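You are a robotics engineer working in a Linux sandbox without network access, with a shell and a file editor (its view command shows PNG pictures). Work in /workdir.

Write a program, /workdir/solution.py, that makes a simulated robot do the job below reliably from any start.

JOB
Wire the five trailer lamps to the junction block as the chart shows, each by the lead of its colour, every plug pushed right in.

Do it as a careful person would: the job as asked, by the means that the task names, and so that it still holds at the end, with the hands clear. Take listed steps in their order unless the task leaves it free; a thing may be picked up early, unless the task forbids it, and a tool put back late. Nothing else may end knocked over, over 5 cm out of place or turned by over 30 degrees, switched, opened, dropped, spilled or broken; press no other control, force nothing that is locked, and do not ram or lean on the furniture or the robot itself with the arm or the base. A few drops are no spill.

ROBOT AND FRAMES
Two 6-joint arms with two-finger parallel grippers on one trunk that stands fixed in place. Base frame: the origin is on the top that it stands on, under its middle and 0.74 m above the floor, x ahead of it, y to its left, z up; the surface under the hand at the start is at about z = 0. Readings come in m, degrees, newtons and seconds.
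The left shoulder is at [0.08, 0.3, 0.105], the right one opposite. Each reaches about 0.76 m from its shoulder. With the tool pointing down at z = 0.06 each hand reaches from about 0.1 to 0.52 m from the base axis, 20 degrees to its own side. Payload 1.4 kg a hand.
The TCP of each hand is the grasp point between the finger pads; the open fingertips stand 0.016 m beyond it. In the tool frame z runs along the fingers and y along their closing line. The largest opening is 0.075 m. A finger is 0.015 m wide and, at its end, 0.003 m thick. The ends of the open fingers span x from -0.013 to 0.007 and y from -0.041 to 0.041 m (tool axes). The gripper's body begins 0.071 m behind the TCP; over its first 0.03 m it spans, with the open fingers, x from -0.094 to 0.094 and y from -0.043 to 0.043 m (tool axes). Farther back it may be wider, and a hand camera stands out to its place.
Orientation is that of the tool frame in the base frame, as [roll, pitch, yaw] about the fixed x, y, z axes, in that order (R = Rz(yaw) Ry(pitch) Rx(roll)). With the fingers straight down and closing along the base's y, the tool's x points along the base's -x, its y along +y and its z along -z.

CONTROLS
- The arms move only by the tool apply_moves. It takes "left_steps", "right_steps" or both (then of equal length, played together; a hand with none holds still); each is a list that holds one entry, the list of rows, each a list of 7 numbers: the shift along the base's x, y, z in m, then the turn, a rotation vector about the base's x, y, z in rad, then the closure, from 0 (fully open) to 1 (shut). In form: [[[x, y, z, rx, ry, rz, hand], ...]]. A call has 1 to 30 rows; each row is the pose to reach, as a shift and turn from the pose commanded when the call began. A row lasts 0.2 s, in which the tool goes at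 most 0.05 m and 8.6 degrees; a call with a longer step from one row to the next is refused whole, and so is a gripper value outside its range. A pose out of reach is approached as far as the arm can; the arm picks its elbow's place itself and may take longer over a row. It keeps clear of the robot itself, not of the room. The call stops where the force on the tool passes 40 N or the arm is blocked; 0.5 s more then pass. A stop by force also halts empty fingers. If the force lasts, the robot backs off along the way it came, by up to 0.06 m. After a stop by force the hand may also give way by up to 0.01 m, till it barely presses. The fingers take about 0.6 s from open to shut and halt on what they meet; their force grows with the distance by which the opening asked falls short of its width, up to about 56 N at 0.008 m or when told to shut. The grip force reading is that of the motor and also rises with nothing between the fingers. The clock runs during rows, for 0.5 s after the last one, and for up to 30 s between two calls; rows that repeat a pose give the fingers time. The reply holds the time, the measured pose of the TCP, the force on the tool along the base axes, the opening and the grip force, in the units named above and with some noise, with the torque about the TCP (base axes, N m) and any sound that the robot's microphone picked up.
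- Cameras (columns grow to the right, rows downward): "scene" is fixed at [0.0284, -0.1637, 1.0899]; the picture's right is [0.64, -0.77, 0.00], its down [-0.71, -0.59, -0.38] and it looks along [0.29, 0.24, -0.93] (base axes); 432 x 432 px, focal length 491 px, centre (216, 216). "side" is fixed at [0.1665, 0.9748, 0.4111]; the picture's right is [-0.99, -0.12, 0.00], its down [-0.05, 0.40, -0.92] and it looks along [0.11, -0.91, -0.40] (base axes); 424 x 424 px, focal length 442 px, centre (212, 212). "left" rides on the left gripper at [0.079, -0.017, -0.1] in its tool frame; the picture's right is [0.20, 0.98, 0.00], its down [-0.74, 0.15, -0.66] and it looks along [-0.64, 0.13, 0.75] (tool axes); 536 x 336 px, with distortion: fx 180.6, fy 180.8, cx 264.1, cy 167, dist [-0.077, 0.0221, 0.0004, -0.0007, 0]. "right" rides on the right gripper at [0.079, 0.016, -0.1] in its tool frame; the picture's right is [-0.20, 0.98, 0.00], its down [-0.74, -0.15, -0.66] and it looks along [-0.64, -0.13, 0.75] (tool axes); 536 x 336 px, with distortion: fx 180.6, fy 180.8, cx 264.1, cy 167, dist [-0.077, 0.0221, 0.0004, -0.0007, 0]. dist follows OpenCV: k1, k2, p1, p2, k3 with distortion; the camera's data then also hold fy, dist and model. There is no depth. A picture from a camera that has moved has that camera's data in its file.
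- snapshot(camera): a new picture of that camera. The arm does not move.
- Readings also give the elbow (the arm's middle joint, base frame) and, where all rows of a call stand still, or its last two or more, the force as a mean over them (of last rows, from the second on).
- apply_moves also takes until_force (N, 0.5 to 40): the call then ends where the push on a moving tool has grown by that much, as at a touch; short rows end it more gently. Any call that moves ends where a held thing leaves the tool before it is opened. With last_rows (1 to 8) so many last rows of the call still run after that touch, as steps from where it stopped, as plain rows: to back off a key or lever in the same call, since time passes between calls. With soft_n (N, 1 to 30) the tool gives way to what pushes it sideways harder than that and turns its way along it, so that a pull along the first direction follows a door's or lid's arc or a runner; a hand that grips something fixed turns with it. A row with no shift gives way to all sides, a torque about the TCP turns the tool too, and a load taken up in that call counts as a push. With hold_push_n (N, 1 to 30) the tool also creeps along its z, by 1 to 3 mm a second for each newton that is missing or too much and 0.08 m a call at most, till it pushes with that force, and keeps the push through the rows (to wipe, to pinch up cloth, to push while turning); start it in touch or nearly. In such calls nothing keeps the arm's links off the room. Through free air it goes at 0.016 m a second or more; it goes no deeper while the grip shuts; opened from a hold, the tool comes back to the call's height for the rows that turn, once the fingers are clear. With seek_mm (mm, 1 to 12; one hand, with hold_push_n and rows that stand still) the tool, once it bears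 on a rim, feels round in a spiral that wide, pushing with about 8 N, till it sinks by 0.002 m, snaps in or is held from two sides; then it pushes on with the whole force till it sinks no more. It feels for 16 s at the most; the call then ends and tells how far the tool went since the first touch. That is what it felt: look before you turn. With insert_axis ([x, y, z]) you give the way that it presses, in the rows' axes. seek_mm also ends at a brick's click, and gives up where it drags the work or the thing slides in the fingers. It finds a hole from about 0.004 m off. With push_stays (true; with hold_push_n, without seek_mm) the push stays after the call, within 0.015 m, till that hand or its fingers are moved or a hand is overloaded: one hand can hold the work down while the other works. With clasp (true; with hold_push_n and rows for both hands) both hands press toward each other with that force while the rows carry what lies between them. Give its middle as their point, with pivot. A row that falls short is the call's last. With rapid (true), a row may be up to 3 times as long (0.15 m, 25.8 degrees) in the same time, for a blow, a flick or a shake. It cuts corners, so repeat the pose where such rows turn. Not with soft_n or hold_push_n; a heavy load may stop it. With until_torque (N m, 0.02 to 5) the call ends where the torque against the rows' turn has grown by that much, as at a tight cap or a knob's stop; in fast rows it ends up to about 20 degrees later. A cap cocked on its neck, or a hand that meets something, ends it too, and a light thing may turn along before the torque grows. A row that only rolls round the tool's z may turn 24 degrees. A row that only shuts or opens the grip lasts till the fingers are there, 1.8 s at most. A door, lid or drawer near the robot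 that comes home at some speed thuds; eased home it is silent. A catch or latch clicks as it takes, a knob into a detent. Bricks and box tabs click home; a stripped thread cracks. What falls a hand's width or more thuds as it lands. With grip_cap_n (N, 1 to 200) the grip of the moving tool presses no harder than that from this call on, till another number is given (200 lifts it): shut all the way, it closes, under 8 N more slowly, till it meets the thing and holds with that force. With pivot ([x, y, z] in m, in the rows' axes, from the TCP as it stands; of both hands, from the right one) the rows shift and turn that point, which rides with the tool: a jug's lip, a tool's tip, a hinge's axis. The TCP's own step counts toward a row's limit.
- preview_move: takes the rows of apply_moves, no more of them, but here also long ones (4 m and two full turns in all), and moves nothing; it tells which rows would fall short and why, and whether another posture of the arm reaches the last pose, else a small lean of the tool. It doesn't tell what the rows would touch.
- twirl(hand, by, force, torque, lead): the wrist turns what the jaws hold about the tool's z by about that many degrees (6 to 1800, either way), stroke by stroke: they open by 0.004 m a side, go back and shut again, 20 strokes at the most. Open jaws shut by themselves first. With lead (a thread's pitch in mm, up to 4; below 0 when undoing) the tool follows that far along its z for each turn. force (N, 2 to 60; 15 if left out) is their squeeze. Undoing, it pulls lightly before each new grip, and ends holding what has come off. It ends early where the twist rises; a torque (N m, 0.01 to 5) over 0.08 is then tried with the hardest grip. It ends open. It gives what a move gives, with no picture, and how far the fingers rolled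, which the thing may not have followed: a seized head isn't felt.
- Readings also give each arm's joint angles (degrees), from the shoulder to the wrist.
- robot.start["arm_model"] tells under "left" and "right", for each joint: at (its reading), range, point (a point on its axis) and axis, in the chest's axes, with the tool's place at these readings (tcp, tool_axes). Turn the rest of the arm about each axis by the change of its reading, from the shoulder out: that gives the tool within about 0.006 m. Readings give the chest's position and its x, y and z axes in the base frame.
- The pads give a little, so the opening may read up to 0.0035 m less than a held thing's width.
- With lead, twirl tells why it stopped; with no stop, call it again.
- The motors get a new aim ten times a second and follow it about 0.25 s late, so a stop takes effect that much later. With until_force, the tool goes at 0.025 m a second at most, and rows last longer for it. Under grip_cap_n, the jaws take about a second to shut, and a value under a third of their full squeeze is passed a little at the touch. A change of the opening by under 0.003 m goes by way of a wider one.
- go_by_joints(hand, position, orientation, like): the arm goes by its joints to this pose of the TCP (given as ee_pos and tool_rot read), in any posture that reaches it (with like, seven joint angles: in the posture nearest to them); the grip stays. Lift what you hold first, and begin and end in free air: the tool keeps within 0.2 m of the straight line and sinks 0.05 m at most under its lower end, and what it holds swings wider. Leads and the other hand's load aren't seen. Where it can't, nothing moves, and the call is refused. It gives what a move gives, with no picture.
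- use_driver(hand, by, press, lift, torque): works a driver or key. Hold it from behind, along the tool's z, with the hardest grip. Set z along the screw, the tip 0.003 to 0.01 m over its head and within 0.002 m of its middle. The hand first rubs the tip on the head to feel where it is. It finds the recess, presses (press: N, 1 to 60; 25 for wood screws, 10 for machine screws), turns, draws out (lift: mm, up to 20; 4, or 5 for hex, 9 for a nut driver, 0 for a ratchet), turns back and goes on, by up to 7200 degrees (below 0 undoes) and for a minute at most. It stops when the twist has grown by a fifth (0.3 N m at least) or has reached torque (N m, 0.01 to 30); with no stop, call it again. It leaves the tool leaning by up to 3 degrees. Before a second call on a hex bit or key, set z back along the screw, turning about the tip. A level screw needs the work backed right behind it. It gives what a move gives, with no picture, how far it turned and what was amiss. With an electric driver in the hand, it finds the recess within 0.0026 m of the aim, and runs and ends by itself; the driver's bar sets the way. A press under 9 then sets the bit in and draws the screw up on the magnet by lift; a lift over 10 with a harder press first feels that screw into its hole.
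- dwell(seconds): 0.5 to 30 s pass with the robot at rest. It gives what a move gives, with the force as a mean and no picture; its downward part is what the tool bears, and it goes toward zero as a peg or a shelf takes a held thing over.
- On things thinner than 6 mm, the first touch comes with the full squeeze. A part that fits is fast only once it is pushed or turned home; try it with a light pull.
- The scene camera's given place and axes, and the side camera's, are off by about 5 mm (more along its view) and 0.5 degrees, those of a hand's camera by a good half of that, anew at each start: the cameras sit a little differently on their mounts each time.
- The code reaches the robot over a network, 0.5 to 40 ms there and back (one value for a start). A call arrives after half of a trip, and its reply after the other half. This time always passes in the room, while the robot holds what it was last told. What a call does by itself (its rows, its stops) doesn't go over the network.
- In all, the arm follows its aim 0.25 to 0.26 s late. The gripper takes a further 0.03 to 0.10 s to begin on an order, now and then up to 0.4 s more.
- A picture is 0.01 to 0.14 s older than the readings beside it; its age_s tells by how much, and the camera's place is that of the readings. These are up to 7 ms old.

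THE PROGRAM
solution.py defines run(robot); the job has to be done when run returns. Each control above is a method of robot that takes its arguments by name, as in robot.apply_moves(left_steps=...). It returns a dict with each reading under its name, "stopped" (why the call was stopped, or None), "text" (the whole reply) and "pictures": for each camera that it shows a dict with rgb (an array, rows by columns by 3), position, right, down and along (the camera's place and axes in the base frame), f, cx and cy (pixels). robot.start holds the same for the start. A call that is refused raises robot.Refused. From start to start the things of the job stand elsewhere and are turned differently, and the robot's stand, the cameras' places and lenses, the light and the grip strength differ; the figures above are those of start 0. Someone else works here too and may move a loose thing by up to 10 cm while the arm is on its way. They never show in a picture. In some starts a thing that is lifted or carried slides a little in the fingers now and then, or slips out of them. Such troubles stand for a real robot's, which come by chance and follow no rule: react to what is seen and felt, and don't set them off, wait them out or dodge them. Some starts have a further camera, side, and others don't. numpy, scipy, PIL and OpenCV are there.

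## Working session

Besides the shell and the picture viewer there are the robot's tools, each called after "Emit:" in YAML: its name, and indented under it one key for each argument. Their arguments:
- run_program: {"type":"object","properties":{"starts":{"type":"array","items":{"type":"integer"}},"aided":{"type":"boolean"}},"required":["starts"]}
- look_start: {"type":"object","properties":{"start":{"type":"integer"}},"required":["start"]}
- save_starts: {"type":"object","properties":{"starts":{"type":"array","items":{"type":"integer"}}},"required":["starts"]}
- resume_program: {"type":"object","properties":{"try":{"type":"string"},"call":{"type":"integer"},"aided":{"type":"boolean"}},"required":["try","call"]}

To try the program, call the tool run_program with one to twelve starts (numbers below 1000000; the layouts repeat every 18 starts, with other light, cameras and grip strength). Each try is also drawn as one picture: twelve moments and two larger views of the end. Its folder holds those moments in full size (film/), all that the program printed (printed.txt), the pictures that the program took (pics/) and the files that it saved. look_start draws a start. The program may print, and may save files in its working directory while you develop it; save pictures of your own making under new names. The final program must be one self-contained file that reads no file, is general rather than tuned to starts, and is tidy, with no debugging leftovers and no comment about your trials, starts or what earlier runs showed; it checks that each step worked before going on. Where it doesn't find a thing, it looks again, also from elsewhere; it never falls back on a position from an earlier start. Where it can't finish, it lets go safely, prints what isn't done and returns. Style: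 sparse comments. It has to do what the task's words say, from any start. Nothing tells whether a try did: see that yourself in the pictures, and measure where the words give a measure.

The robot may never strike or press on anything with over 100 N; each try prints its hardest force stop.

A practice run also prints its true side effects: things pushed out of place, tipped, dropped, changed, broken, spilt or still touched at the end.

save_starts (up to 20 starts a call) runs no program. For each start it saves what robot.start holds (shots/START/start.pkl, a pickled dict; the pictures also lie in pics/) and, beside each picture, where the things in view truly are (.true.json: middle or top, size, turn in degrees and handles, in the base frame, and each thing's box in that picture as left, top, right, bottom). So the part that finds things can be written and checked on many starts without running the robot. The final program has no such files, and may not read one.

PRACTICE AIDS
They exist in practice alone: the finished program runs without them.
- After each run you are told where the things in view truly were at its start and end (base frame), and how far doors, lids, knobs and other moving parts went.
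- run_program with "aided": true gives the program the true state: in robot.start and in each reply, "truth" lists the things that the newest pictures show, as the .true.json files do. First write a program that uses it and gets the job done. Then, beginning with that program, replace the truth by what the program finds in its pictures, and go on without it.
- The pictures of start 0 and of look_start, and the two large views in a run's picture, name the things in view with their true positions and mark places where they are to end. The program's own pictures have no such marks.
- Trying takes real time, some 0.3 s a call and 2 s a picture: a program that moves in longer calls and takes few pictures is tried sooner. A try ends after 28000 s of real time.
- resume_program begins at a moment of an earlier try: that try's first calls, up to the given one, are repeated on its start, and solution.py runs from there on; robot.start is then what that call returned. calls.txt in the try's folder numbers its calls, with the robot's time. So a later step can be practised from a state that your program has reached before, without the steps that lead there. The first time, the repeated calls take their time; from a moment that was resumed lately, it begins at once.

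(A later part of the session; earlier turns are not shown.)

```bash
cd /workdir; cat src/j_watch.py src/k_job.py
```

```text
PARK = {hand: (np.array([0.2, 0.4 * SIDE[hand], 0.15]), attitude(0, 3)) for hand in HANDS}
# Where along the board each hand stops to look at the sockets.
STOPS = {"left": (0.0, 0.14, 0.28), "right": (-0.08, -0.24, -0.39)}


class Site:
    """Both arms and what they have found out: the board, the chart and the loose plugs."""

    def __init__(self, robot):
        self.robot = robot
        self.arms = {hand: Arm(robot, hand) for hand in HANDS}
        self.board = self.cell = None
        self.scene_fix = np.zeros(3), np.eye(3)
        self.wiring, self.plugs, self.views, self.phantoms = {}, [], [], []

    def open_sockets(self):
        return {colour: [name for name in names if name not in self.board.filled] for colour, names in self.wiring.items()}

    def travel(self, arm, goal, opening=None, step=0.045):
        poses = self.cell.route(arm, goal, arm.opening if opening is None else opening, step)
        dbg("travel", arm.name, "NO ROUTE" if poses is None else len(poses))
        return poses is not None and arm.play(poses + poses[-1:], opening)

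    def rise(self, arm, back):
        """Goes up from the work, drawing back as far as the joints allow."""
        for share in (1, 0):
            stations = [(arm.p + share * back + 0.008 * Z, arm.R), (arm.p + 1.5 * share * back + 0.045 * Z, arm.R)]
            if min(Posture(arm.name, *station).spare for station in stations) > 1:
                break
        return arm.go(*stations, step=0.016, settle=1)

    def park(self, arm):
        for _ in range(3):
            if np.linalg.norm(arm.p - PARK[arm.name][0]) < 0.02:
                break
            if not self.travel(arm, PARK[arm.name], 0.03):
                arm.aim = arm.p, arm.R
                self.rise(arm, -0.012 * self.board.R[:, 0])
                if arm.p[2] > 0.11 and not self.travel(arm, PARK[arm.name], 0.03):
                    arm.play(swing(arm.name, [arm.aim, PARK[arm.name]], 0.025), 0.03)
        if np.linalg.norm(arm.aim[0] - arm.p) > 0.005:
            dbg("RESYNC", (arm.aim[0] - arm.p) * 1e3)
            arm.aim = arm.p, arm.R

    def fixed_views(self):
        views = []
        for name in self.robot.start["pictures"]:
            if name not in HANDS:
                view = View(self.robot.snapshot(camera=name)["pictures"][name])
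                if name == "scene":
                    view.p, view.R = self.scene_fix[0] + self.scene_fix[1] @ view.p, self.scene_fix[1] @ view.R
                views.append(view)
        return views

    def sight(self, arm, close=False):
        """A picture with its camera set right against the board, and the features that did it."""
        view = arm.look()
        shift, tilt = arm.fix(arm.p)
        view.p, view.R = arm.p + shift + tilt @ (view.p - arm.p), tilt @ view.R
        features = self.board.locate(view, arm.p + shift, close)
        if features:
            p, R = arm.pose_in(view)
            arm.fixes.append((arm.p, p - arm.p, R @ arm.R.T))
        dbg("sight", close, [k if isinstance(k, str) else "_" + k[0] for k in features], arm.fix(arm.p)[0] * 1e3, np.degrees(turn_of(arm.fix(arm.p)[1])))
        return view, features

    def tour(self):
        """Pictures of the sockets from all along the board, each with its features."""
        sights = []
        for hand, arm in self.arms.items():
            for y in STOPS[hand]:
                for back, height in ((0.07, 0.1), (0.055, 0.115), (0.09, 0.09)):
                    pose = arm.as_read(self.board.world([-back, y, height]), attitude(self.board.yaw, LEAN))
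                    if self.travel(arm, pose, 0.05):
                        view, features = self.sight(arm)
                        rings = [name for name in features if name in SOCKETS]
                        if len(rings) >= 3:
                            self.board.learn_labels(view, rings)
                        if len(features) >= 2:
                            sights.append((view, features))
                            break
            self.park(arm)
        return sights

    def recentre(self):
        """Moves the board, and the camera that found it, to where the arms reckon it to be."""
        read, shifts, _ = (np.array(column) for column in zip(*(fix for arm in self.arms.values() for fix in arm.fixes)))
        a, b = (points - points.mean(0) for points in (read + shifts, read))
        twist = np.degrees(np.arctan2(np.cross(a, b)[:, 2].sum(), (a * b)[:, :2].sum() + 0.05))
        R = about(Z, twist)
        shift = (read.mean(0) - R @ (read + shifts).mean(0)) * [1, 1, 0]
        dbg("recentre", (shift + R @ self.board.origin - self.board.origin) * 1e3, twist)
        self.board.origin, self.board.yaw = shift + R @ self.board.origin, self.board.yaw + twist
        self.scene_fix = shift, R
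        for arm in self.arms.values():
            arm.fixes = [(p, shift + R @ (p + off) - p, R @ tilt) for p, off, tilt in arm.fixes]

    def survey(self):
        """Finds the board and reads the chart. Tells whether both were made out."""
        views = [View(picture) for picture in self.robot.start["pictures"].values()]
        for hand, arm in self.arms.items():
            arm.play(swing(hand, [arm.aim, PARK[hand]], 0.045) + [PARK[hand]], 0.075)
            views.append(arm.look())
            arm.calibrate([View(self.robot.start["pictures"][hand]), views[-1]])
        fixed = self.fixed_views()
        self.board = Board.from_lenses(fixed[:1]) or Board.from_lenses(fixed + views)
        if self.board is None:
            return False
        dbg("board", self.board.origin * 1e3, self.board.yaw)
        self.cell = Cell(self.board, self.arms)
        sights = self.tour()
        if not sights:
            return False
        best = 0.1
        for view in fixed[:1] + [view for view, _ in sights] + views:
            clear, wiring = read_chart(view, self.board)
            if clear > best:
                best, self.wiring = clear, wiring
            if best > 0.33:
                break
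        dbg("wiring", best, self.wiring == WIRING)
        self.recentre()
        return bool(self.wiring)

    def glance(self, arms):
        views = self.fixed_views()
        for arm in arms:
            views.append(arm.look())
            self.board.locate(views[-1], arm.p)
        return [self.cell.screen(view) for view in views]

    def overview(self):
        self.views = self.glance(self.arms.values())
        self.gather(self.views)

    def scan(self):
        """Swings each arm over its part of the table, to look there and to clear the fixed cameras' view."""
        views = []
        for hand, arm in self.arms.items():
            for bearing, reach in ((50, 0.2), (-15, 0.2), (-55, 0.19), (-65, 0.3)):
                yaw = bearing * SIDE[hand]
                if self.travel(arm, (shoulder_of(hand) * [1, 1, 0] + reach * toward(yaw) + 0.14 * Z, attitude(yaw, -5)), 0.05):
                    views += self.glance([arm])
            self.park(arm)
        self.views += views
        self.gather(views)

    def gather(self, views):
        """Keeps the likeliest loose plugs of each colour; near pictures count for more, old finds for less."""
        def doubt(plug):
            refuted = sum(colour == plug.colour and apart(point, plug.at(HOLD)) < 0.02 for colour, point in self.phantoms)
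            return 100 * np.linalg.norm(plug.middle - plug.view.p) / plug.view.K[0, 0] - plug.score + 0.3 * refuted

        plugs = []
        for colour, names in self.open_sockets().items():
            if names:
                found = [plug for view in views for plug in find_plugs(view, colour, self.cell.on_bench)]
                found = sorted(found + [plug for plug in self.plugs if plug.colour == colour], key=doubt)
                best = [p for n, p in enumerate(found) if all(apart(p.middle, q.middle) > 0.04 for q in found[:n])]
                plugs += [p for p in best if p.score > 0.3 and doubt(p) < 0.15][:len(names)]
        dbg("plugs", " ".join("%s(%.0f,%.0f|%.0f|%.2f)" % (p.colour[:2], *(p.at(0.0155)[:2] * 1e3), heading(p.axis), p.score) for p in plugs))
        keep("plugs", plugs=[(p.colour, p.front, p.axis, p.score) for p in plugs], origin=self.board.origin, yaw=self.board.yaw, filled=dict(self.board.filled))
        for plug in plugs:
            plug.score *= 0.8
        self.plugs = plugs

    def stand_ins(self):
        """For each lead whose plug doesn't show, the end of what does."""
        bench, ends = Bench(self.views, self.board), []
        for colour, names in self.open_sockets().items():
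            known = [plug.at(BOOT) for plug in self.plugs if plug.colour == colour]
            if len(known) < len(names):
                known += [self.board.world([-0.07, SOCKETS[name], 0]) for name in self.wiring[colour] if name not in names]
                ends.append(bench.loose_end(colour, known[0] if known else None))
        return [end for end in ends if end]

    def gap(self, views, name, colour):
        """How far that plug stands out of the socket: infinite if it isn't there, None if these pictures don't tell."""
        barrel = self.board.world(grid([-0.008, SOCKETS[name] - 0.003, SOCKET_Z + 0.002], -0.004 * X, 0.003 * Y, 5, 3)).reshape(-1, 3)
        gaps = []
        for view in sorted(views, key=lambda view: np.linalg.norm(view.p - barrel[0])):
            uv = view.project(barrel)
            if view.visible(uv).mean() > 0.7 and np.linalg.norm(view.p - barrel[0]) < 0.27:
                plug = in_socket(view, self.board, name, colour)
                fill = view.sample(view.mask(colour), uv)[view.visible(uv)].mean()
                dbg("gap", name, colour, "dist", np.linalg.norm(view.p - barrel[0]), "fill", float(fill), "score", plug.score, self.board.local(plug.front)[0] * -1e3, "true", truth(colour, plug.middle))
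                if fill < 0.12:
                    gaps.append(np.inf)
                elif plug.score > 0.5:
                    gaps.append(-self.board.local(plug.front)[0])
        return min(gaps[:2]) if gaps else None


WIRING = {"yellow": ["1", "left tail"], "white": ["2", "plate"], "brown": ["3", "left side"], "green": ["4", "right tail"], "blue": ["5", "right side"]}
# Offsets (left, up) tried in turn when the pin doesn't find its socket.
SEARCH = ((0, 0), (0, 0.003), (0, -0.003), (0.003, 0), (-0.003, 0))
SEATED = 0.0022


class Job(Site):
    """Takes the plugs one by one and pushes them home."""

    def __init__(self, robot):
        super().__init__(robot)
        self.planner = None

    def refind(self, view, grasp, point, axis, reach):
        """The gripping point and direction as this close view shows them, and the plug; or None."""
        colour = grasp.plug.colour
        if not grasp.on_plug:
            point, axis, shown = on_lead(view, colour, point, axis, min(reach, 0.025))
            dbg("on lead", point * 1e3, heading(axis), float(shown))
            return (point, axis, None) if shown > 0.4 else None
        found = [plug for plug in find_plugs(view, colour, lambda spot, _: True, point, (reach, reach)) if plug.score > 0.35]
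        for guess in found:
            if guess.axis @ axis > 0.6:
                plug = on_table(view, guess, 0.01)
                plug.view = view
                keep("plug", front=plug.front, axis=plug.axis, colour=colour)
                dbg("refind", plug.at(0.0155) * 1e3, heading(plug.axis), guess.score, plug.score, "true", truth(colour, plug.middle))
                return plug.at(HOLD), unit(plug.axis * [1, 1, 0]), plug
        self.plugs = [plug for plug in self.plugs if plug is not grasp.plug] + found[:1]
        self.phantoms += [] if found else [(colour, grasp.point)]
        return None

    def approach(self, arm, grasp):
        """Brings the open fingers over the lead, looking twice on the way. Gives the pose to go down to, and the plug."""
        if not self.travel(arm, self.planner.hover(grasp), 0.03):
            return None
        point, axis = grasp.point, grasp.axis
        for reach in (0.05, 0.03):
            view = arm.look()
            found = self.refind(view, grasp, point, axis, reach)
            if found is None:
                dbg("LOST")
                return None
            point, axis, plug = found
            free = room(view, grasp.plug.colour, point, axis, grasp.radius)
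            dbg("room", free * 1e3)
            if grasp.socket and free.min() < RADIUS + 0.0035:
                dbg("CROWDED")
                self.planner.crowded.append((plug.colour, grasp.point))
                return None
            pads = np.clip(free - 0.005, grasp.radius + 0.0015, grasp.radius + (0.005 if grasp.roll else 0.008))
            middle = point + (pads[1] - pads[0]) / 2 * np.cross(Z, axis)
            moved = apart(point, grasp.point) > 0.025 or axis @ grasp.axis < 0.9
            if not grasp.adapt(middle, axis) or moved and self.cell.margins(arm.name, *grasp.pose(middle, axis))[1] < -0.002:
                dbg("UNREACHABLE")
                return None
            p, R = grasp.pose(middle, axis, pads.sum())
            if not arm.go((p + (0.032 if reach > 0.04 else 0.02) * Z, R), step=0.03, opening=pads.sum(), settle=int(reach > 0.04)):
                return None
        return p, R, plug

    @staticmethod
    def between_fingers(arm, plug):
        """The plug once more, now that the fingertips have told how high the table is."""
        view, ray = arm.look(), plug.middle - plug.view.p
        sunk = arm.p[2] - tip_depth(arm.R, arm.width) + RADIUS - plug.middle[2]
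        fit = on_table(view, plug.moved(np.clip(sunk, -0.004, 0.004) * ray / ray[2], np.eye(3)), 0.0012)
        fit.view = view
        keep("plug", front=fit.front, axis=fit.axis, colour=fit.colour)
        dbg("down", sunk * 1e3, "rel", about(Z, -heading(fit.axis)) @ (fit.at(HOLD) - arm.p - arm.R @ PAD) * 1e3, fit.score, "true", truth(fit.colour, fit.middle))
        return fit

    def pick(self, arm, grasp):
        """Takes hold of the lead and lifts it. Gives the plug in the tool's frame, or None."""
        found = self.approach(arm, grasp)
        if found is None:
            return None
        p, R, plug = found
        arm.touch_down(p, R, 0.003 if plug else 0.012)
        if plug:
            plug = self.between_fingers(arm, plug)
            axis = unit(plug.axis * [1, 1, 0])
            miss = (plug.at(HOLD) - arm.p - arm.R @ PAD) @ axis
            if grasp.socket and abs(miss) > 0.0025:
                p = arm.p + np.clip(miss, -0.012, 0.012) * axis
                arm.shift(0.005 * Z)
                arm.touch_down(p, R, 0.001)
                plug = self.between_fingers(arm, plug)
        sink = (arm.opening / 2 - grasp.radius) * abs(np.sin(np.radians(grasp.roll)))
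        arm.play([(arm.aim[0] - (sink + 0.001) * Z, arm.aim[1])] * 3, 0.0)
        self.plugs = [other for other in self.plugs if other.colour != grasp.plug.colour]
        if not grasp.fits(arm.width):
            dbg("BAD WIDTH", arm.width * 1e3)
            return self.let_go(arm)
        held = grasp.plug
        if plug:
            held, level = plug.moved(-arm.R.T @ arm.p, arm.R.T), arm.R.T @ np.cross(Z, axis)
            held = Plug(plug.colour, held.front - level * held.front[1] / level[1], held.axis - level * held.axis[1] / level[1])
        self.rise(arm, -0.012 * grasp.axis)
        if not grasp.fits(arm.width):
            dbg("SLIPPED", arm.width * 1e3)
            return self.let_go(arm)
        return held

    def let_go(self, arm):
        arm.grip(max(arm.width + 0.011, 0.016))
        self.rise(arm, -0.007 * toward(angles(arm.R)[0]))

    def lay_down(self, arm, grasp):
        """Brings the lead to its resting place, or back to where it lay, and sets it down."""
        for point, axis in ([grasp.rest] if grasp.rest else []) + [(grasp.point, grasp.axis)]:
            p, R = grasp.pose(point, axis, arm.width)
            trail = 0.0 if grasp.on_plug or self.cell.strain(arm.name, p + 0.045 * axis + 0.025 * Z, R) == np.inf else 0.045
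            if arm.width > 0.001 and self.travel(arm, (p + trail * axis + 0.028 * Z, R), step=0.03):
                arm.touch_down(p, R, 0.012)
                break
        self.let_go(arm)

    def press(self, arm, held, home):
        """Slides the pin in and pushes along it. Tells whether it snapped home."""
        arm.heard, reached = "", 0
        ran = arm.go(home, step=0.003)
        dbg("touch: short", (home[0] - arm.p) @ self.board.R[:, 0] * 1e3, "off", (arm.p - home[0]) * 1e3, arm.heard)
        posture = Posture(arm.name, *arm.aim)
        axis, at = posture.R @ held.axis, posture.p + posture.R @ held.front
        for force in (10 if "snap" in arm.heard else 19, 24):
            if not ran or reached and "snap" in arm.heard:
                break
            poses = [posture.strained(f * axis, at) for f in np.linspace(reached, force, 6)[1:]]
            ran, reached = arm.play(poses + poses[-1:]), force
            dbg("push", force, "short", (home[0] - arm.p) @ axis * 1e3, "off", (arm.p - home[0]) * 1e3, np.degrees(turn_of(arm.R @ home[1].T)), arm.heard)
        if ran:
            arm.play([posture.strained(f * axis, at) for f in np.linspace(reached, 0, 6)[1:]])
        dbg("relaxed: short", (home[0] - arm.p) @ axis * 1e3, "off", (arm.p - home[0]) * 1e3)
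        arm.ease()
        return "snap" in arm.heard

    def before(self, name, held, roll, gap, left=0.0, up=0.0):
        """The tool's pose with the held plug in line with that socket, its barrel this far out."""
        R = attitude(self.board.yaw, LEAN, roll)
        R = turn(np.cross(R @ held.axis, self.board.R[:, 0])) @ R
        return self.board.world([-gap, SOCKETS[name] + left, SOCKET_Z + up]) - R @ held.front, R

    def insert(self, arm, grasp, held):
        """Carries the held plug to its socket and pushes it home. Tells whether it snapped."""
        board, name = self.board, grasp.socket
        reference = in_hand(arm.look(), arm.p, arm.R, held)
        keep("ref", front=held.front, axis=held.axis, colour=held.colour)
        dbg("held", attitude(0, LEAN) @ (held.front - PAD) * 1e3, attitude(0, LEAN) @ held.axis * 57.3, "ref", attitude(0, LEAN) @ (reference.front - held.front) * 1e3, reference.score, "true", truth(held.colour, arm.p))
        inward = np.sign(0.3 * SIDE[arm.name] - board.socket(name)[1])
        for aside, up in ((0.0 if name.isdigit() else 0.036, 0.012), (0.024, 0.035), (-0.024, 0.035)):
            pose = arm.as_read(*self.before(name, held, grasp.entry, 0.04, aside * inward, up))
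            if grasp.fits(arm.width) and self.travel(arm, pose, step=0.03) and self.sight(arm)[1]:
                keep("aside", front=held.front, axis=held.axis, colour=held.colour)
                break
        else:
            return False
        for left, up in SEARCH:
            for _ in range(3):
                arm.go(arm.as_read(*self.before(name, held, grasp.entry, PIN + 0.009, left, up)), step=0.012, settle=1)
                if not grasp.fits(arm.width):
                    return False
                view, _ = self.sight(arm, close=True)
                now = in_hand(view, *arm.pose_in(view), held)
                miss = board.local(held.moved(*arm.pose_in(view)).at(-PIN)) - [0, SOCKETS[name] + left, SOCKET_Z + up]
                keep("held", front=held.front, axis=held.axis, colour=held.colour, p=view.p, R=view.R, tool=arm.pose_in(view), name=name)
                dbg("aim", miss * 1e3, "now", attitude(0, LEAN) @ (now.front - reference.front) * 1e3, now.score, "true", truth(held.colour, arm.p))
                if np.linalg.norm(miss[1:]) < 0.0012:
                    break
            if self.press(arm, held, arm.as_read(*self.before(name, held, grasp.entry, 0.0, left, up))):
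                return True
            arm.shift(-0.012 * board.R[:, 0], step=0.006)
        return False

    def reseat(self, name, colour):
        """Takes a plug that stands out of its socket by the barrel again, and pushes it home."""
        hand = min(HANDS, key=lambda hand: self.planner.entries[hand, name])
        arm, roll, axis = self.arms[hand], self.planner.entries[hand, name][1], attitude(0, LEAN)[0]
        held = Plug(colour, PAD + (HOLD + 0.002) * axis, axis)
        if self.travel(arm, arm.as_read(*self.before(name, held, roll, 0.012, 0.0, 0.045)), 0.026) and self.sight(arm)[1]:
            arm.go(arm.as_read(*self.before(name, held, roll, 0.006, 0.0, 0.022)), step=0.012, settle=1)
            gap = self.gap([self.sight(arm, close=True)[0]], name, colour)
            dbg("RESEAT", name, gap)
            if gap is not None and SEATED / 2 < gap < 0.012:
                arm.go(arm.as_read(*self.before(name, held, roll, gap)), step=0.008, settle=1)
                arm.grip(0.0)
                self.press(arm, held, arm.as_read(*self.before(name, held, roll, 0.0)))
                self.let_go(arm)
        self.park(arm)

    def carry_out(self, grasp):
        arm, colour, name = self.arms[grasp.hand], grasp.plug.colour, grasp.socket
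        dbg("GRASP", colour, grasp.hand, "behind", grasp.behind, grasp.point * 1e3, heading(grasp.axis), "flip", grasp.flip, "lean", grasp.lean, "roll", grasp.roll, "->", grasp.socket or (grasp.rest[0] * 1e3, heading(grasp.rest[1])), "entry", grasp.entry, "cost", float(grasp.cost))
        held = self.pick(arm, grasp)
        self.planner.note(grasp)
        if held and not name:
            self.lay_down(arm, grasp)
        elif held:
            snapped = self.insert(arm, grasp, held)
            if not snapped and grasp.fits(arm.width):
                dbg("NOT IN")
                self.planner.misses.append((arm.name, name))
                found = self.planner.resting_place(grasp, grasp.plug.at(0.2), name, Bench(self.views, self.board))
                grasp.rest = found and found[:2]
                self.lay_down(arm, grasp)
            else:
                self.let_go(arm)
                view, features = self.sight(arm, close=True)
                keep("seat", colour=colour, p=view.p, R=view.R, name=name)
                gap = self.gap([view] if features else [], name, colour)
                dbg("HOME" if snapped else "DROPPED", name, colour, gap, "true", truth(colour, arm.p))
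                if gap != np.inf and (snapped or gap is not None):
                    self.board.filled[name] = colour
                    self.planner.setbacks, self.phantoms = [], []
        self.park(arm)

    def review(self):
        """Looks at every socket, notes which hold their plugs and pushes home what stands out. Tells whether all was well."""
        views, well = [view for view, _ in self.tour()], True
        for colour, names in self.wiring.items():
            for name in names:
                gap = self.gap(views, name, colour)
                dbg("REVIEW", name, gap)
                if gap == np.inf:
                    self.board.filled.pop(name, None)
                elif gap is not None:
                    self.board.filled[name] = colour
                    if gap > SEATED:
                        self.reseat(name, colour)
                        well = False
        return well and len(self.board.filled) == len(SOCKETS)

    def next_grasp(self):
        self.overview()
        grasp = self.planner.choose(self.plugs, self.open_sockets(), self.views)
        if grasp is None or len(self.planner.setbacks) % 5 == 4:
            dbg("SCAN")
            self.scan()
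            grasp = self.planner.choose(self.plugs + self.stand_ins(), self.open_sockets(), self.views)
        return grasp

    def work(self):
        """Does the job. Gives what is left undone."""
        if not self.survey():
            return "the board or the chart could not be made out, so nothing is wired"
        self.planner, reviews = Planner(self.cell), 0
        for _ in range(45):
            grasp = len(self.board.filled) < len(SOCKETS) and self.next_grasp()
            if grasp:
                self.carry_out(grasp)
                continue
            reviews += 1
            if self.review():
                return None
            if reviews == 4:
                break
        missing = [f"{colour} to {name}" for colour, names in self.open_sockets().items() for name in names]
        return ", ".join(missing) or "a plug may not be right in"


def run(robot):
    job = Job(robot)
    left = job.work()
    keep("board", origin=job.board.origin, yaw=job.board.yaw, labels=job.board.labels)
    print(f"Not done: {left}." if left else "All ten plugs are in.")
```

```bash
cd /workdir; cat src/c_board.py; cat mk.py devwrap.py dv.py; ls runs
```

```text
def peak(score):
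    """Sub-pixel row and column of the highest inner value, or None if it lies on the border."""
    i, j = np.unravel_index(np.argmax(score), score.shape)
    if not (0 < i < score.shape[0] - 1 and 0 < j < score.shape[1] - 1):
        return None
    top = 2 * score[i, j] + 1e-9
    return (i + 0.5 * (score[i + 1, j] - score[i - 1, j]) / (top - score[i + 1, j] - score[i - 1, j]),
            j + 0.5 * (score[i, j + 1] - score[i, j - 1]) / (top - score[i, j + 1] - score[i, j - 1]))


class Board:
    """The row of lamps and the block: x runs into the sockets, y to the left."""

    PIXEL = 0.0005
    RING = np.exp(-((np.hypot(*np.mgrid[-18:19, -18:19]) * PIXEL - 0.0056) / 0.0014) ** 2).astype(np.float32)

    def __init__(self, origin, yaw):
        self.origin, self.yaw = np.array(origin, float), yaw
        self.labels, self.sharpness = {}, {}
        self.filled = {}

    @property
    def R(self):
        return about(Z, self.yaw)

    def world(self, local):
        return self.origin + np.asarray(local, float) @ self.R.T

    def local(self, points):
        return (np.asarray(points, float) - self.origin) @ self.R

    def socket(self, name):
        return self.world([0, SOCKETS[name], SOCKET_Z])

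    @classmethod
    def from_lenses(cls, views):
        """Coarse place from the red and orange lenses, or None."""
        step, best = 0.004, (0, None)
        for yaw in range(-12, 13, 2):
            points = grid([0.2, -0.8, 0.069], step * Y, step * X, 400, 130) @ about(Z, yaw).T
            total = 0
            for colour in ("red", "orange"):
                seen = sum(v.sample(v.mask(colour), v.project(points)) for v in views)
                seen = np.minimum(seen, 1.5).astype(np.float32)
                for name, width, depth, _, lens in HOUSINGS:
                    if lens == colour:
                        mean = cv2.blur(seen, (round((width - 0.008) / step), round((depth - 0.008) / step)))
                        total = total + np.roll(mean, (-round(depth / 2 / step), -round(SOCKETS[name] / step)), (0, 1))
            at = np.unravel_index(np.argmax(total), total.shape)
            if total[at] - 0.01 * abs(yaw) > best[0]:
                best = (total[at] - 0.01 * abs(yaw), cls(points[at] * [1, 1, 0], yaw))
        return best[1] if best[0] > 1.2 else None

    def face(self, view, y, z, columns, rows, pose=()):
        """The front plane round (y, z) as a flat grey picture, and which of it can be seen."""
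        corner = [0, y + (columns - 1) / 2 * self.PIXEL, z + (rows - 1) / 2 * self.PIXEL]
        uv = view.project(self.world(grid(corner, -self.PIXEL * Y, -self.PIXEL * Z, columns, rows)), *pose)
        return view.sample(view.grey, uv, cv2.INTER_CUBIC), view.visible(uv)

    def match(self, view, pose, y, z, patch, reach):
        """Pixel at which a patch of the front plane shows, or None."""
        rows, columns = patch.shape
        image, seen = self.face(view, y, z, columns + 2 * reach, rows + 2 * reach, pose)
        seen = ndimage.minimum_filter(seen, 5)[reach:-reach, reach:-reach]
        if seen.mean() < (0.75 if patch is self.RING else 0.35) or patch[seen].std() < 0.5 * patch.std():
            return None
        score = np.nan_to_num(cv2.matchTemplate(image, patch, cv2.TM_CCOEFF_NORMED, mask=seen.astype(np.uint8)))
        at = peak(score)
        if at is None or score.max() < (0.62 if patch is self.RING else 0.8):
            return None
        point = self.world([0, y - (at[1] - reach) * self.PIXEL, z - (at[0] - reach) * self.PIXEL])
        return view.project(point, *pose)

    def candidates(self, view):
        """Pixels that look like a socket's ring or a known label: {feature: (place, pixels, evidence)}."""
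        image, seen = self.face(view, -0.06, SOCKET_Z, 1800, 200)
        found = {}
        for key, (y, z, patch) in [("ring", (0, 0, self.RING))] + list(self.labels.items()):
            middle = round((0.39 - y) / self.PIXEL)
            low, high = (0, 1800) if key == "ring" else (max(middle - 90, 0), min(middle + 90, 1800))
            if seen[:, low:high].mean() < 0.1:
                continue
            score = cv2.matchTemplate(image[:, low:high], patch, cv2.TM_CCOEFF_NORMED)
            floor = 0.55 if key == "ring" else 0.75
            i, j = np.nonzero((score == ndimage.maximum_filter(score, 13)) & (score > floor))
            rows, columns = i + patch.shape[0] // 2, j + low + patch.shape[1] // 2
            keep = seen[rows, columns]
            if not keep.any():
                continue
            local = np.c_[0 * rows, -0.06 + (899.5 - columns) * self.PIXEL, SOCKET_Z + (99.5 - rows) * self.PIXEL]
            hits = view.project(self.world(local[keep])), score[i, j][keep] - floor
            if key == "ring":
                found.update({name: (self.socket(name), hits[0], 2 + 16 * hits[1]) for name in SOCKETS})
            else:
                found[key] = (self.world([0, y, z]), hits[0], 1 + 12 * hits[1])
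        return found

    def locate(self, view, pivot, close=False):
        """Corrects the view's camera pose against the board. Gives the features used, if any."""
        sigma = np.repeat((0.006, 0.0012) if close else (0.035, 0.009), 3)
        p0, R0 = view.p.copy(), view.R.copy()

        def pose(x):
            tilt = turn(x[:3] * sigma[:3])
            return pivot + tilt @ (p0 - pivot) + x[3:] * sigma[3:], tilt @ R0

        x = np.zeros(6) if close else self.search(view, pose)
        if x is None:
            return []
        features = {name: (y, SOCKET_Z, self.RING) for name, y in SOCKETS.items() if name not in self.filled}
        features.update(self.labels)
        for reach in (9, 5):
            hits = {k: self.match(view, pose(x), *v, reach) for k, v in features.items()}
            keys = [k for k in hits if hits[k] is not None]
            if not keys:
                return []
            places = np.array([self.world([0, *features[k][:2]]) for k in keys])
            pixels = np.array([hits[k] for k in keys])
            x = solve(lambda x: ((view.project(places, *pose(x)) - pixels).ravel() / 0.3, x), x, [0.01] * 6, 4)
        view.p, view.R = pose(x)
        return [k for k, miss in zip(keys, np.linalg.norm(view.project(places) - pixels, axis=1)) if miss < 1.0]

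    def search(self, view, pose):
        found = [v for k, v in self.candidates(view).items() if k not in self.filled]
        if not found:
            return None
        places = np.array([v[0] for v in found])
        base = view.project(places)
        jac = np.stack([(view.project(places, *pose(d)) - base) / 0.1 for d in 0.1 * np.eye(6)], -1)
        pairs = [(n, uv - base[n], gain) for n, v in enumerate(found) for uv, gain in zip(*v[1:])]
        owner, shift, gain = (np.array(column) for column in zip(*pairs))
        return self.associate(jac[owner], shift, gain, owner)

    @staticmethod
    def associate(jac, shift, gain, owner):
        """The pose change that best explains the candidates, grown greedily from each likely one."""
        def fits(x, cov):
            spread = jac @ cov @ jac.transpose(0, 2, 1) + 1.5 ** 2 * np.eye(2)
            miss = shift - jac @ x
            inverse = np.linalg.inv(spread)
            return np.einsum("ni,nij,nj->n", miss, inverse, miss), miss, inverse

        first = fits(np.zeros(6), np.eye(6))[0]
        best = (0, None)
        for seed in np.argsort(first / 2 - gain)[:25]:
            x, cov, total, n = np.zeros(6), np.eye(6), 0, seed
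            free = np.ones(len(owner), bool)
            cost, miss, inverse = fits(x, cov)
            while free[n] and cost[n] < 14:
                total += gain[n] - cost[n] / 2
                kalman = cov @ jac[n].T @ inverse[n]
                x, cov = x + kalman @ miss[n], cov - kalman @ jac[n] @ cov
                free &= owner != owner[n]
                cost, miss, inverse = fits(x, cov)
                n = np.argmax(np.where(free & (cost < 14), gain - cost / 2, -99))
                if gain[n] < cost[n] / 2:
                    break
            if total > best[0]:
                best = (total, x)
        return best[1]

    def learn_labels(self, view, rings):
        """Keeps the print over these rings as patches, to steer by once plugs hide the rings."""
        for name in rings:
            for offset in (0.0,) if name.isdigit() else (-0.02, 0.0, 0.02):
                y, z = SOCKETS[name] + offset, SOCKET_Z + (0.018 if name.isdigit() else 0.014)
                ray = self.world([0, y, z]) - view.p
                sharpness = (ray @ self.R[:, 0]) / (ray @ ray)
                image, seen = self.face(view, y, z, 41, 35 if name.isdigit() else 27)
                if seen.all() and image.std() > 0.05 and sharpness > self.sharpness.get((name, offset), 2.0):
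                    self.sharpness[name, offset] = sharpness
                    self.labels[name, offset] = (y, z, image)
import sys,glob
s=''.join(open(f).read() for f in sorted(glob.glob('/workdir/src/[a-y]_*.py')))
for f in sys.argv[1:]: s+=open(f).read()
s+=open('/workdir/devwrap.py').read()
compile(s,'x','exec'); open('/workdir/solution.py','w').write(s); print(len(s.split('\n')),'lines')


import pickle as _pk, time as _tm, traceback as _tb
_LOG = []
_T0 = _tm.time()
def dbg(*a):
    s = ' '.join(np.array2string(x, precision=1, suppress_small=True) if isinstance(x, np.ndarray) else ('%.3f' % x if isinstance(x, float) else str(x)) for x in a)
    with open('dbg.txt', 'a') as f: f.write('[%d] %s\n' % (_Proxy.n, ' '.join(s.split(' ')).replace('   ', ' ').replace('  ', ' ')))
def keep(tag, **k):
    _LOG.append(('keep', _Proxy.n, tag, k))
def truth(colour, near):
    T = [t for t in (_Proxy.me.truth or []) if t['name'] == colour + ' plug']
    if not T: return None
    t = min(T, key=lambda t: np.linalg.norm(np.array(t['centre']) - near))
    return '(%.0f %.0f %.0f) tilt %s' % (*(np.array(t['centre']) * 1e3), t['tilt'])
class _Proxy:
    n = 0
    def __init__(s, robot):
        _Proxy.me = s; s._r = robot; s.start = robot.start; s.Refused = robot.Refused; s.truth = robot.start.get('truth'); _LOG.append(('start', 0, {}, s._strip(robot.start)))
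    def _strip(s, r):
        r = dict(r)
        if 'pictures' in r: r['pictures'] = {c: {k: v for k, v in p.items() if k != 'rgb'} for c, p in r['pictures'].items()}
        return r
    def __getattr__(s, name):
        f = getattr(s._r, name)
        def call(**k):
            r = f(**k); _Proxy.n += 1
            _LOG.append((name, _Proxy.n, k, s._strip(r)))
            if 'truth' in r: s.truth = r['truth']
            if name == 'apply_moves':
                h = 'left' if 'left_steps' in k else 'right'; rows = k[h + '_steps'][0]
                extra = [l for l in r['text'].split('\n') if ':' not in l[:22] or l.startswith('sound')]
                dbg('   mv', h[0], len(rows), np.array(rows[-1][:3]) * 1e3, np.degrees(rows[-1][3:6]), {a: b for a, b in k.items() if 'steps' not in a} or '', '-> t%.1f' % r['time'], np.array(r[h + '_ee_pos']) * 1e3, 'F', np.array(r[h + '_ft_force']), 'w%.1f' % (r[h + '_width'] * 1e3), (r['stopped'] or '')[:75], r.get('heard', '') or '')
            return r
        return call
_run = run
def run(robot):
    try:
        _run(_Proxy(robot))
    except Exception:
        dbg(_tb.format_exc()); print(_tb.format_exc()[-600:])
    finally:
        dbg('real', _tm.time() - _T0)
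        _pk.dump(_LOG, open('log.pkl', 'wb'))
import os,glob
os.environ['OPENBLAS_NUM_THREADS']='1'
def source(): return ''.join(open(f).read() for f in sorted(glob.glob('/workdir/src/[a-y]_*.py')))
exec(compile(source(),'core','exec'))
from mont import mont
def dbg(*a): print(*a)
def keep(*a,**k): pass
def truth(*a): return None
from ld import pics
import pickle,json
np.set_printoptions(precision=2,suppress=True,linewidth=200)
BGR=dict(yellow=(0,255,255),white=(255,255,255),brown=(40,90,200),green=(0,220,0),blue=(255,90,0),red=(200,0,200),orange=(0,140,255))
def seg(v):
    return np.clip(sum(v.mask(c)[...,None]*np.array(BGR[c]) for c in BGR),0,255).astype(np.uint8)
def bgr(v): return np.clip(v.rgb[:,:,::-1],0,255).astype(np.uint8).copy()
def rpy(a): return Rotation.from_euler('xyz',a,degrees=True).as_matrix()
def hview(h,p,L):
    v=View(p); v.tcp=np.array(L[h+'_ee_pos']); v.tool=rpy(L[h+'_tool_rot']); v.hide_gripper(v.tcp,v.tool,L[h+'_width']); return v
class Run:
    def __init__(s,name):
        s.dir=glob.glob(f'/workdir/runs/{name}*')[0] if not os.path.isdir(f'/workdir/runs/{name}') else f'/workdir/runs/{name}'
        s.L=pickle.load(open(s.dir+'/log.pkl','rb')); s.shots={}; s.keeps={}; s.calls={}; last=None
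        for kind,n,a,r in s.L:
            if kind=='keep': s.keeps.setdefault(n,[]).append((a,r)); continue
            s.calls[n]=(kind,a,r)
            if 'left_ee_pos' in r: last=r
            if kind=='snapshot': s.shots[n]=(a['camera'],r,last)
        s.files=dict(zip(sorted(s.shots),sorted((f for f in glob.glob(s.dir+'/pics/*.png') if '/000_' not in f),key=lambda f:int(os.path.basename(f).split('_')[0]))))
        assert all(s.shots[n][0] in f for n,f in s.files.items())
    def view(s,n):
        c,r,L=s.shots[n]; p=dict(r['pictures'][c]); p['rgb']=cv2.imread(s.files[n])[:,:,::-1]
        v=hview(c,p,L) if c in HANDS else View(p); v.cam=c; v.truth=r.get('truth'); v.L=L; return v
def crop(v,box=(190,90,340,230),k=4,plugs=(),flip=True,label=None):
    x0,y0,x1,y1=box; im=cv2.resize(bgr(v)[y0:y1,x0:x1],None,fx=k,fy=k,interpolation=cv2.INTER_CUBIC)
    for p in plugs:
        for u in v.project(p.outline(v.p,(v.p-p.middle)@p.axis<0)[0]): cv2.circle(im,tuple(np.round((u-[x0,y0]+0.5)*k-0.5).astype(int)),1,(0,0,255),-1)
    if flip: im=im[::-1,::-1].copy()
    if label is not None: cv2.putText(im,str(label),(4,18),0,0.6,(0,255,255),2)
    return im
002_start0
003_start0
003_start1
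003_start13
003_start4
003_start6
003_start8
004_start0
004_start4
004_start6
005_start4
006_start0
006_start2
006_start4
006_start9
007_start13
007_start16
007_start4
007_start6
007_start8
007_start9
```

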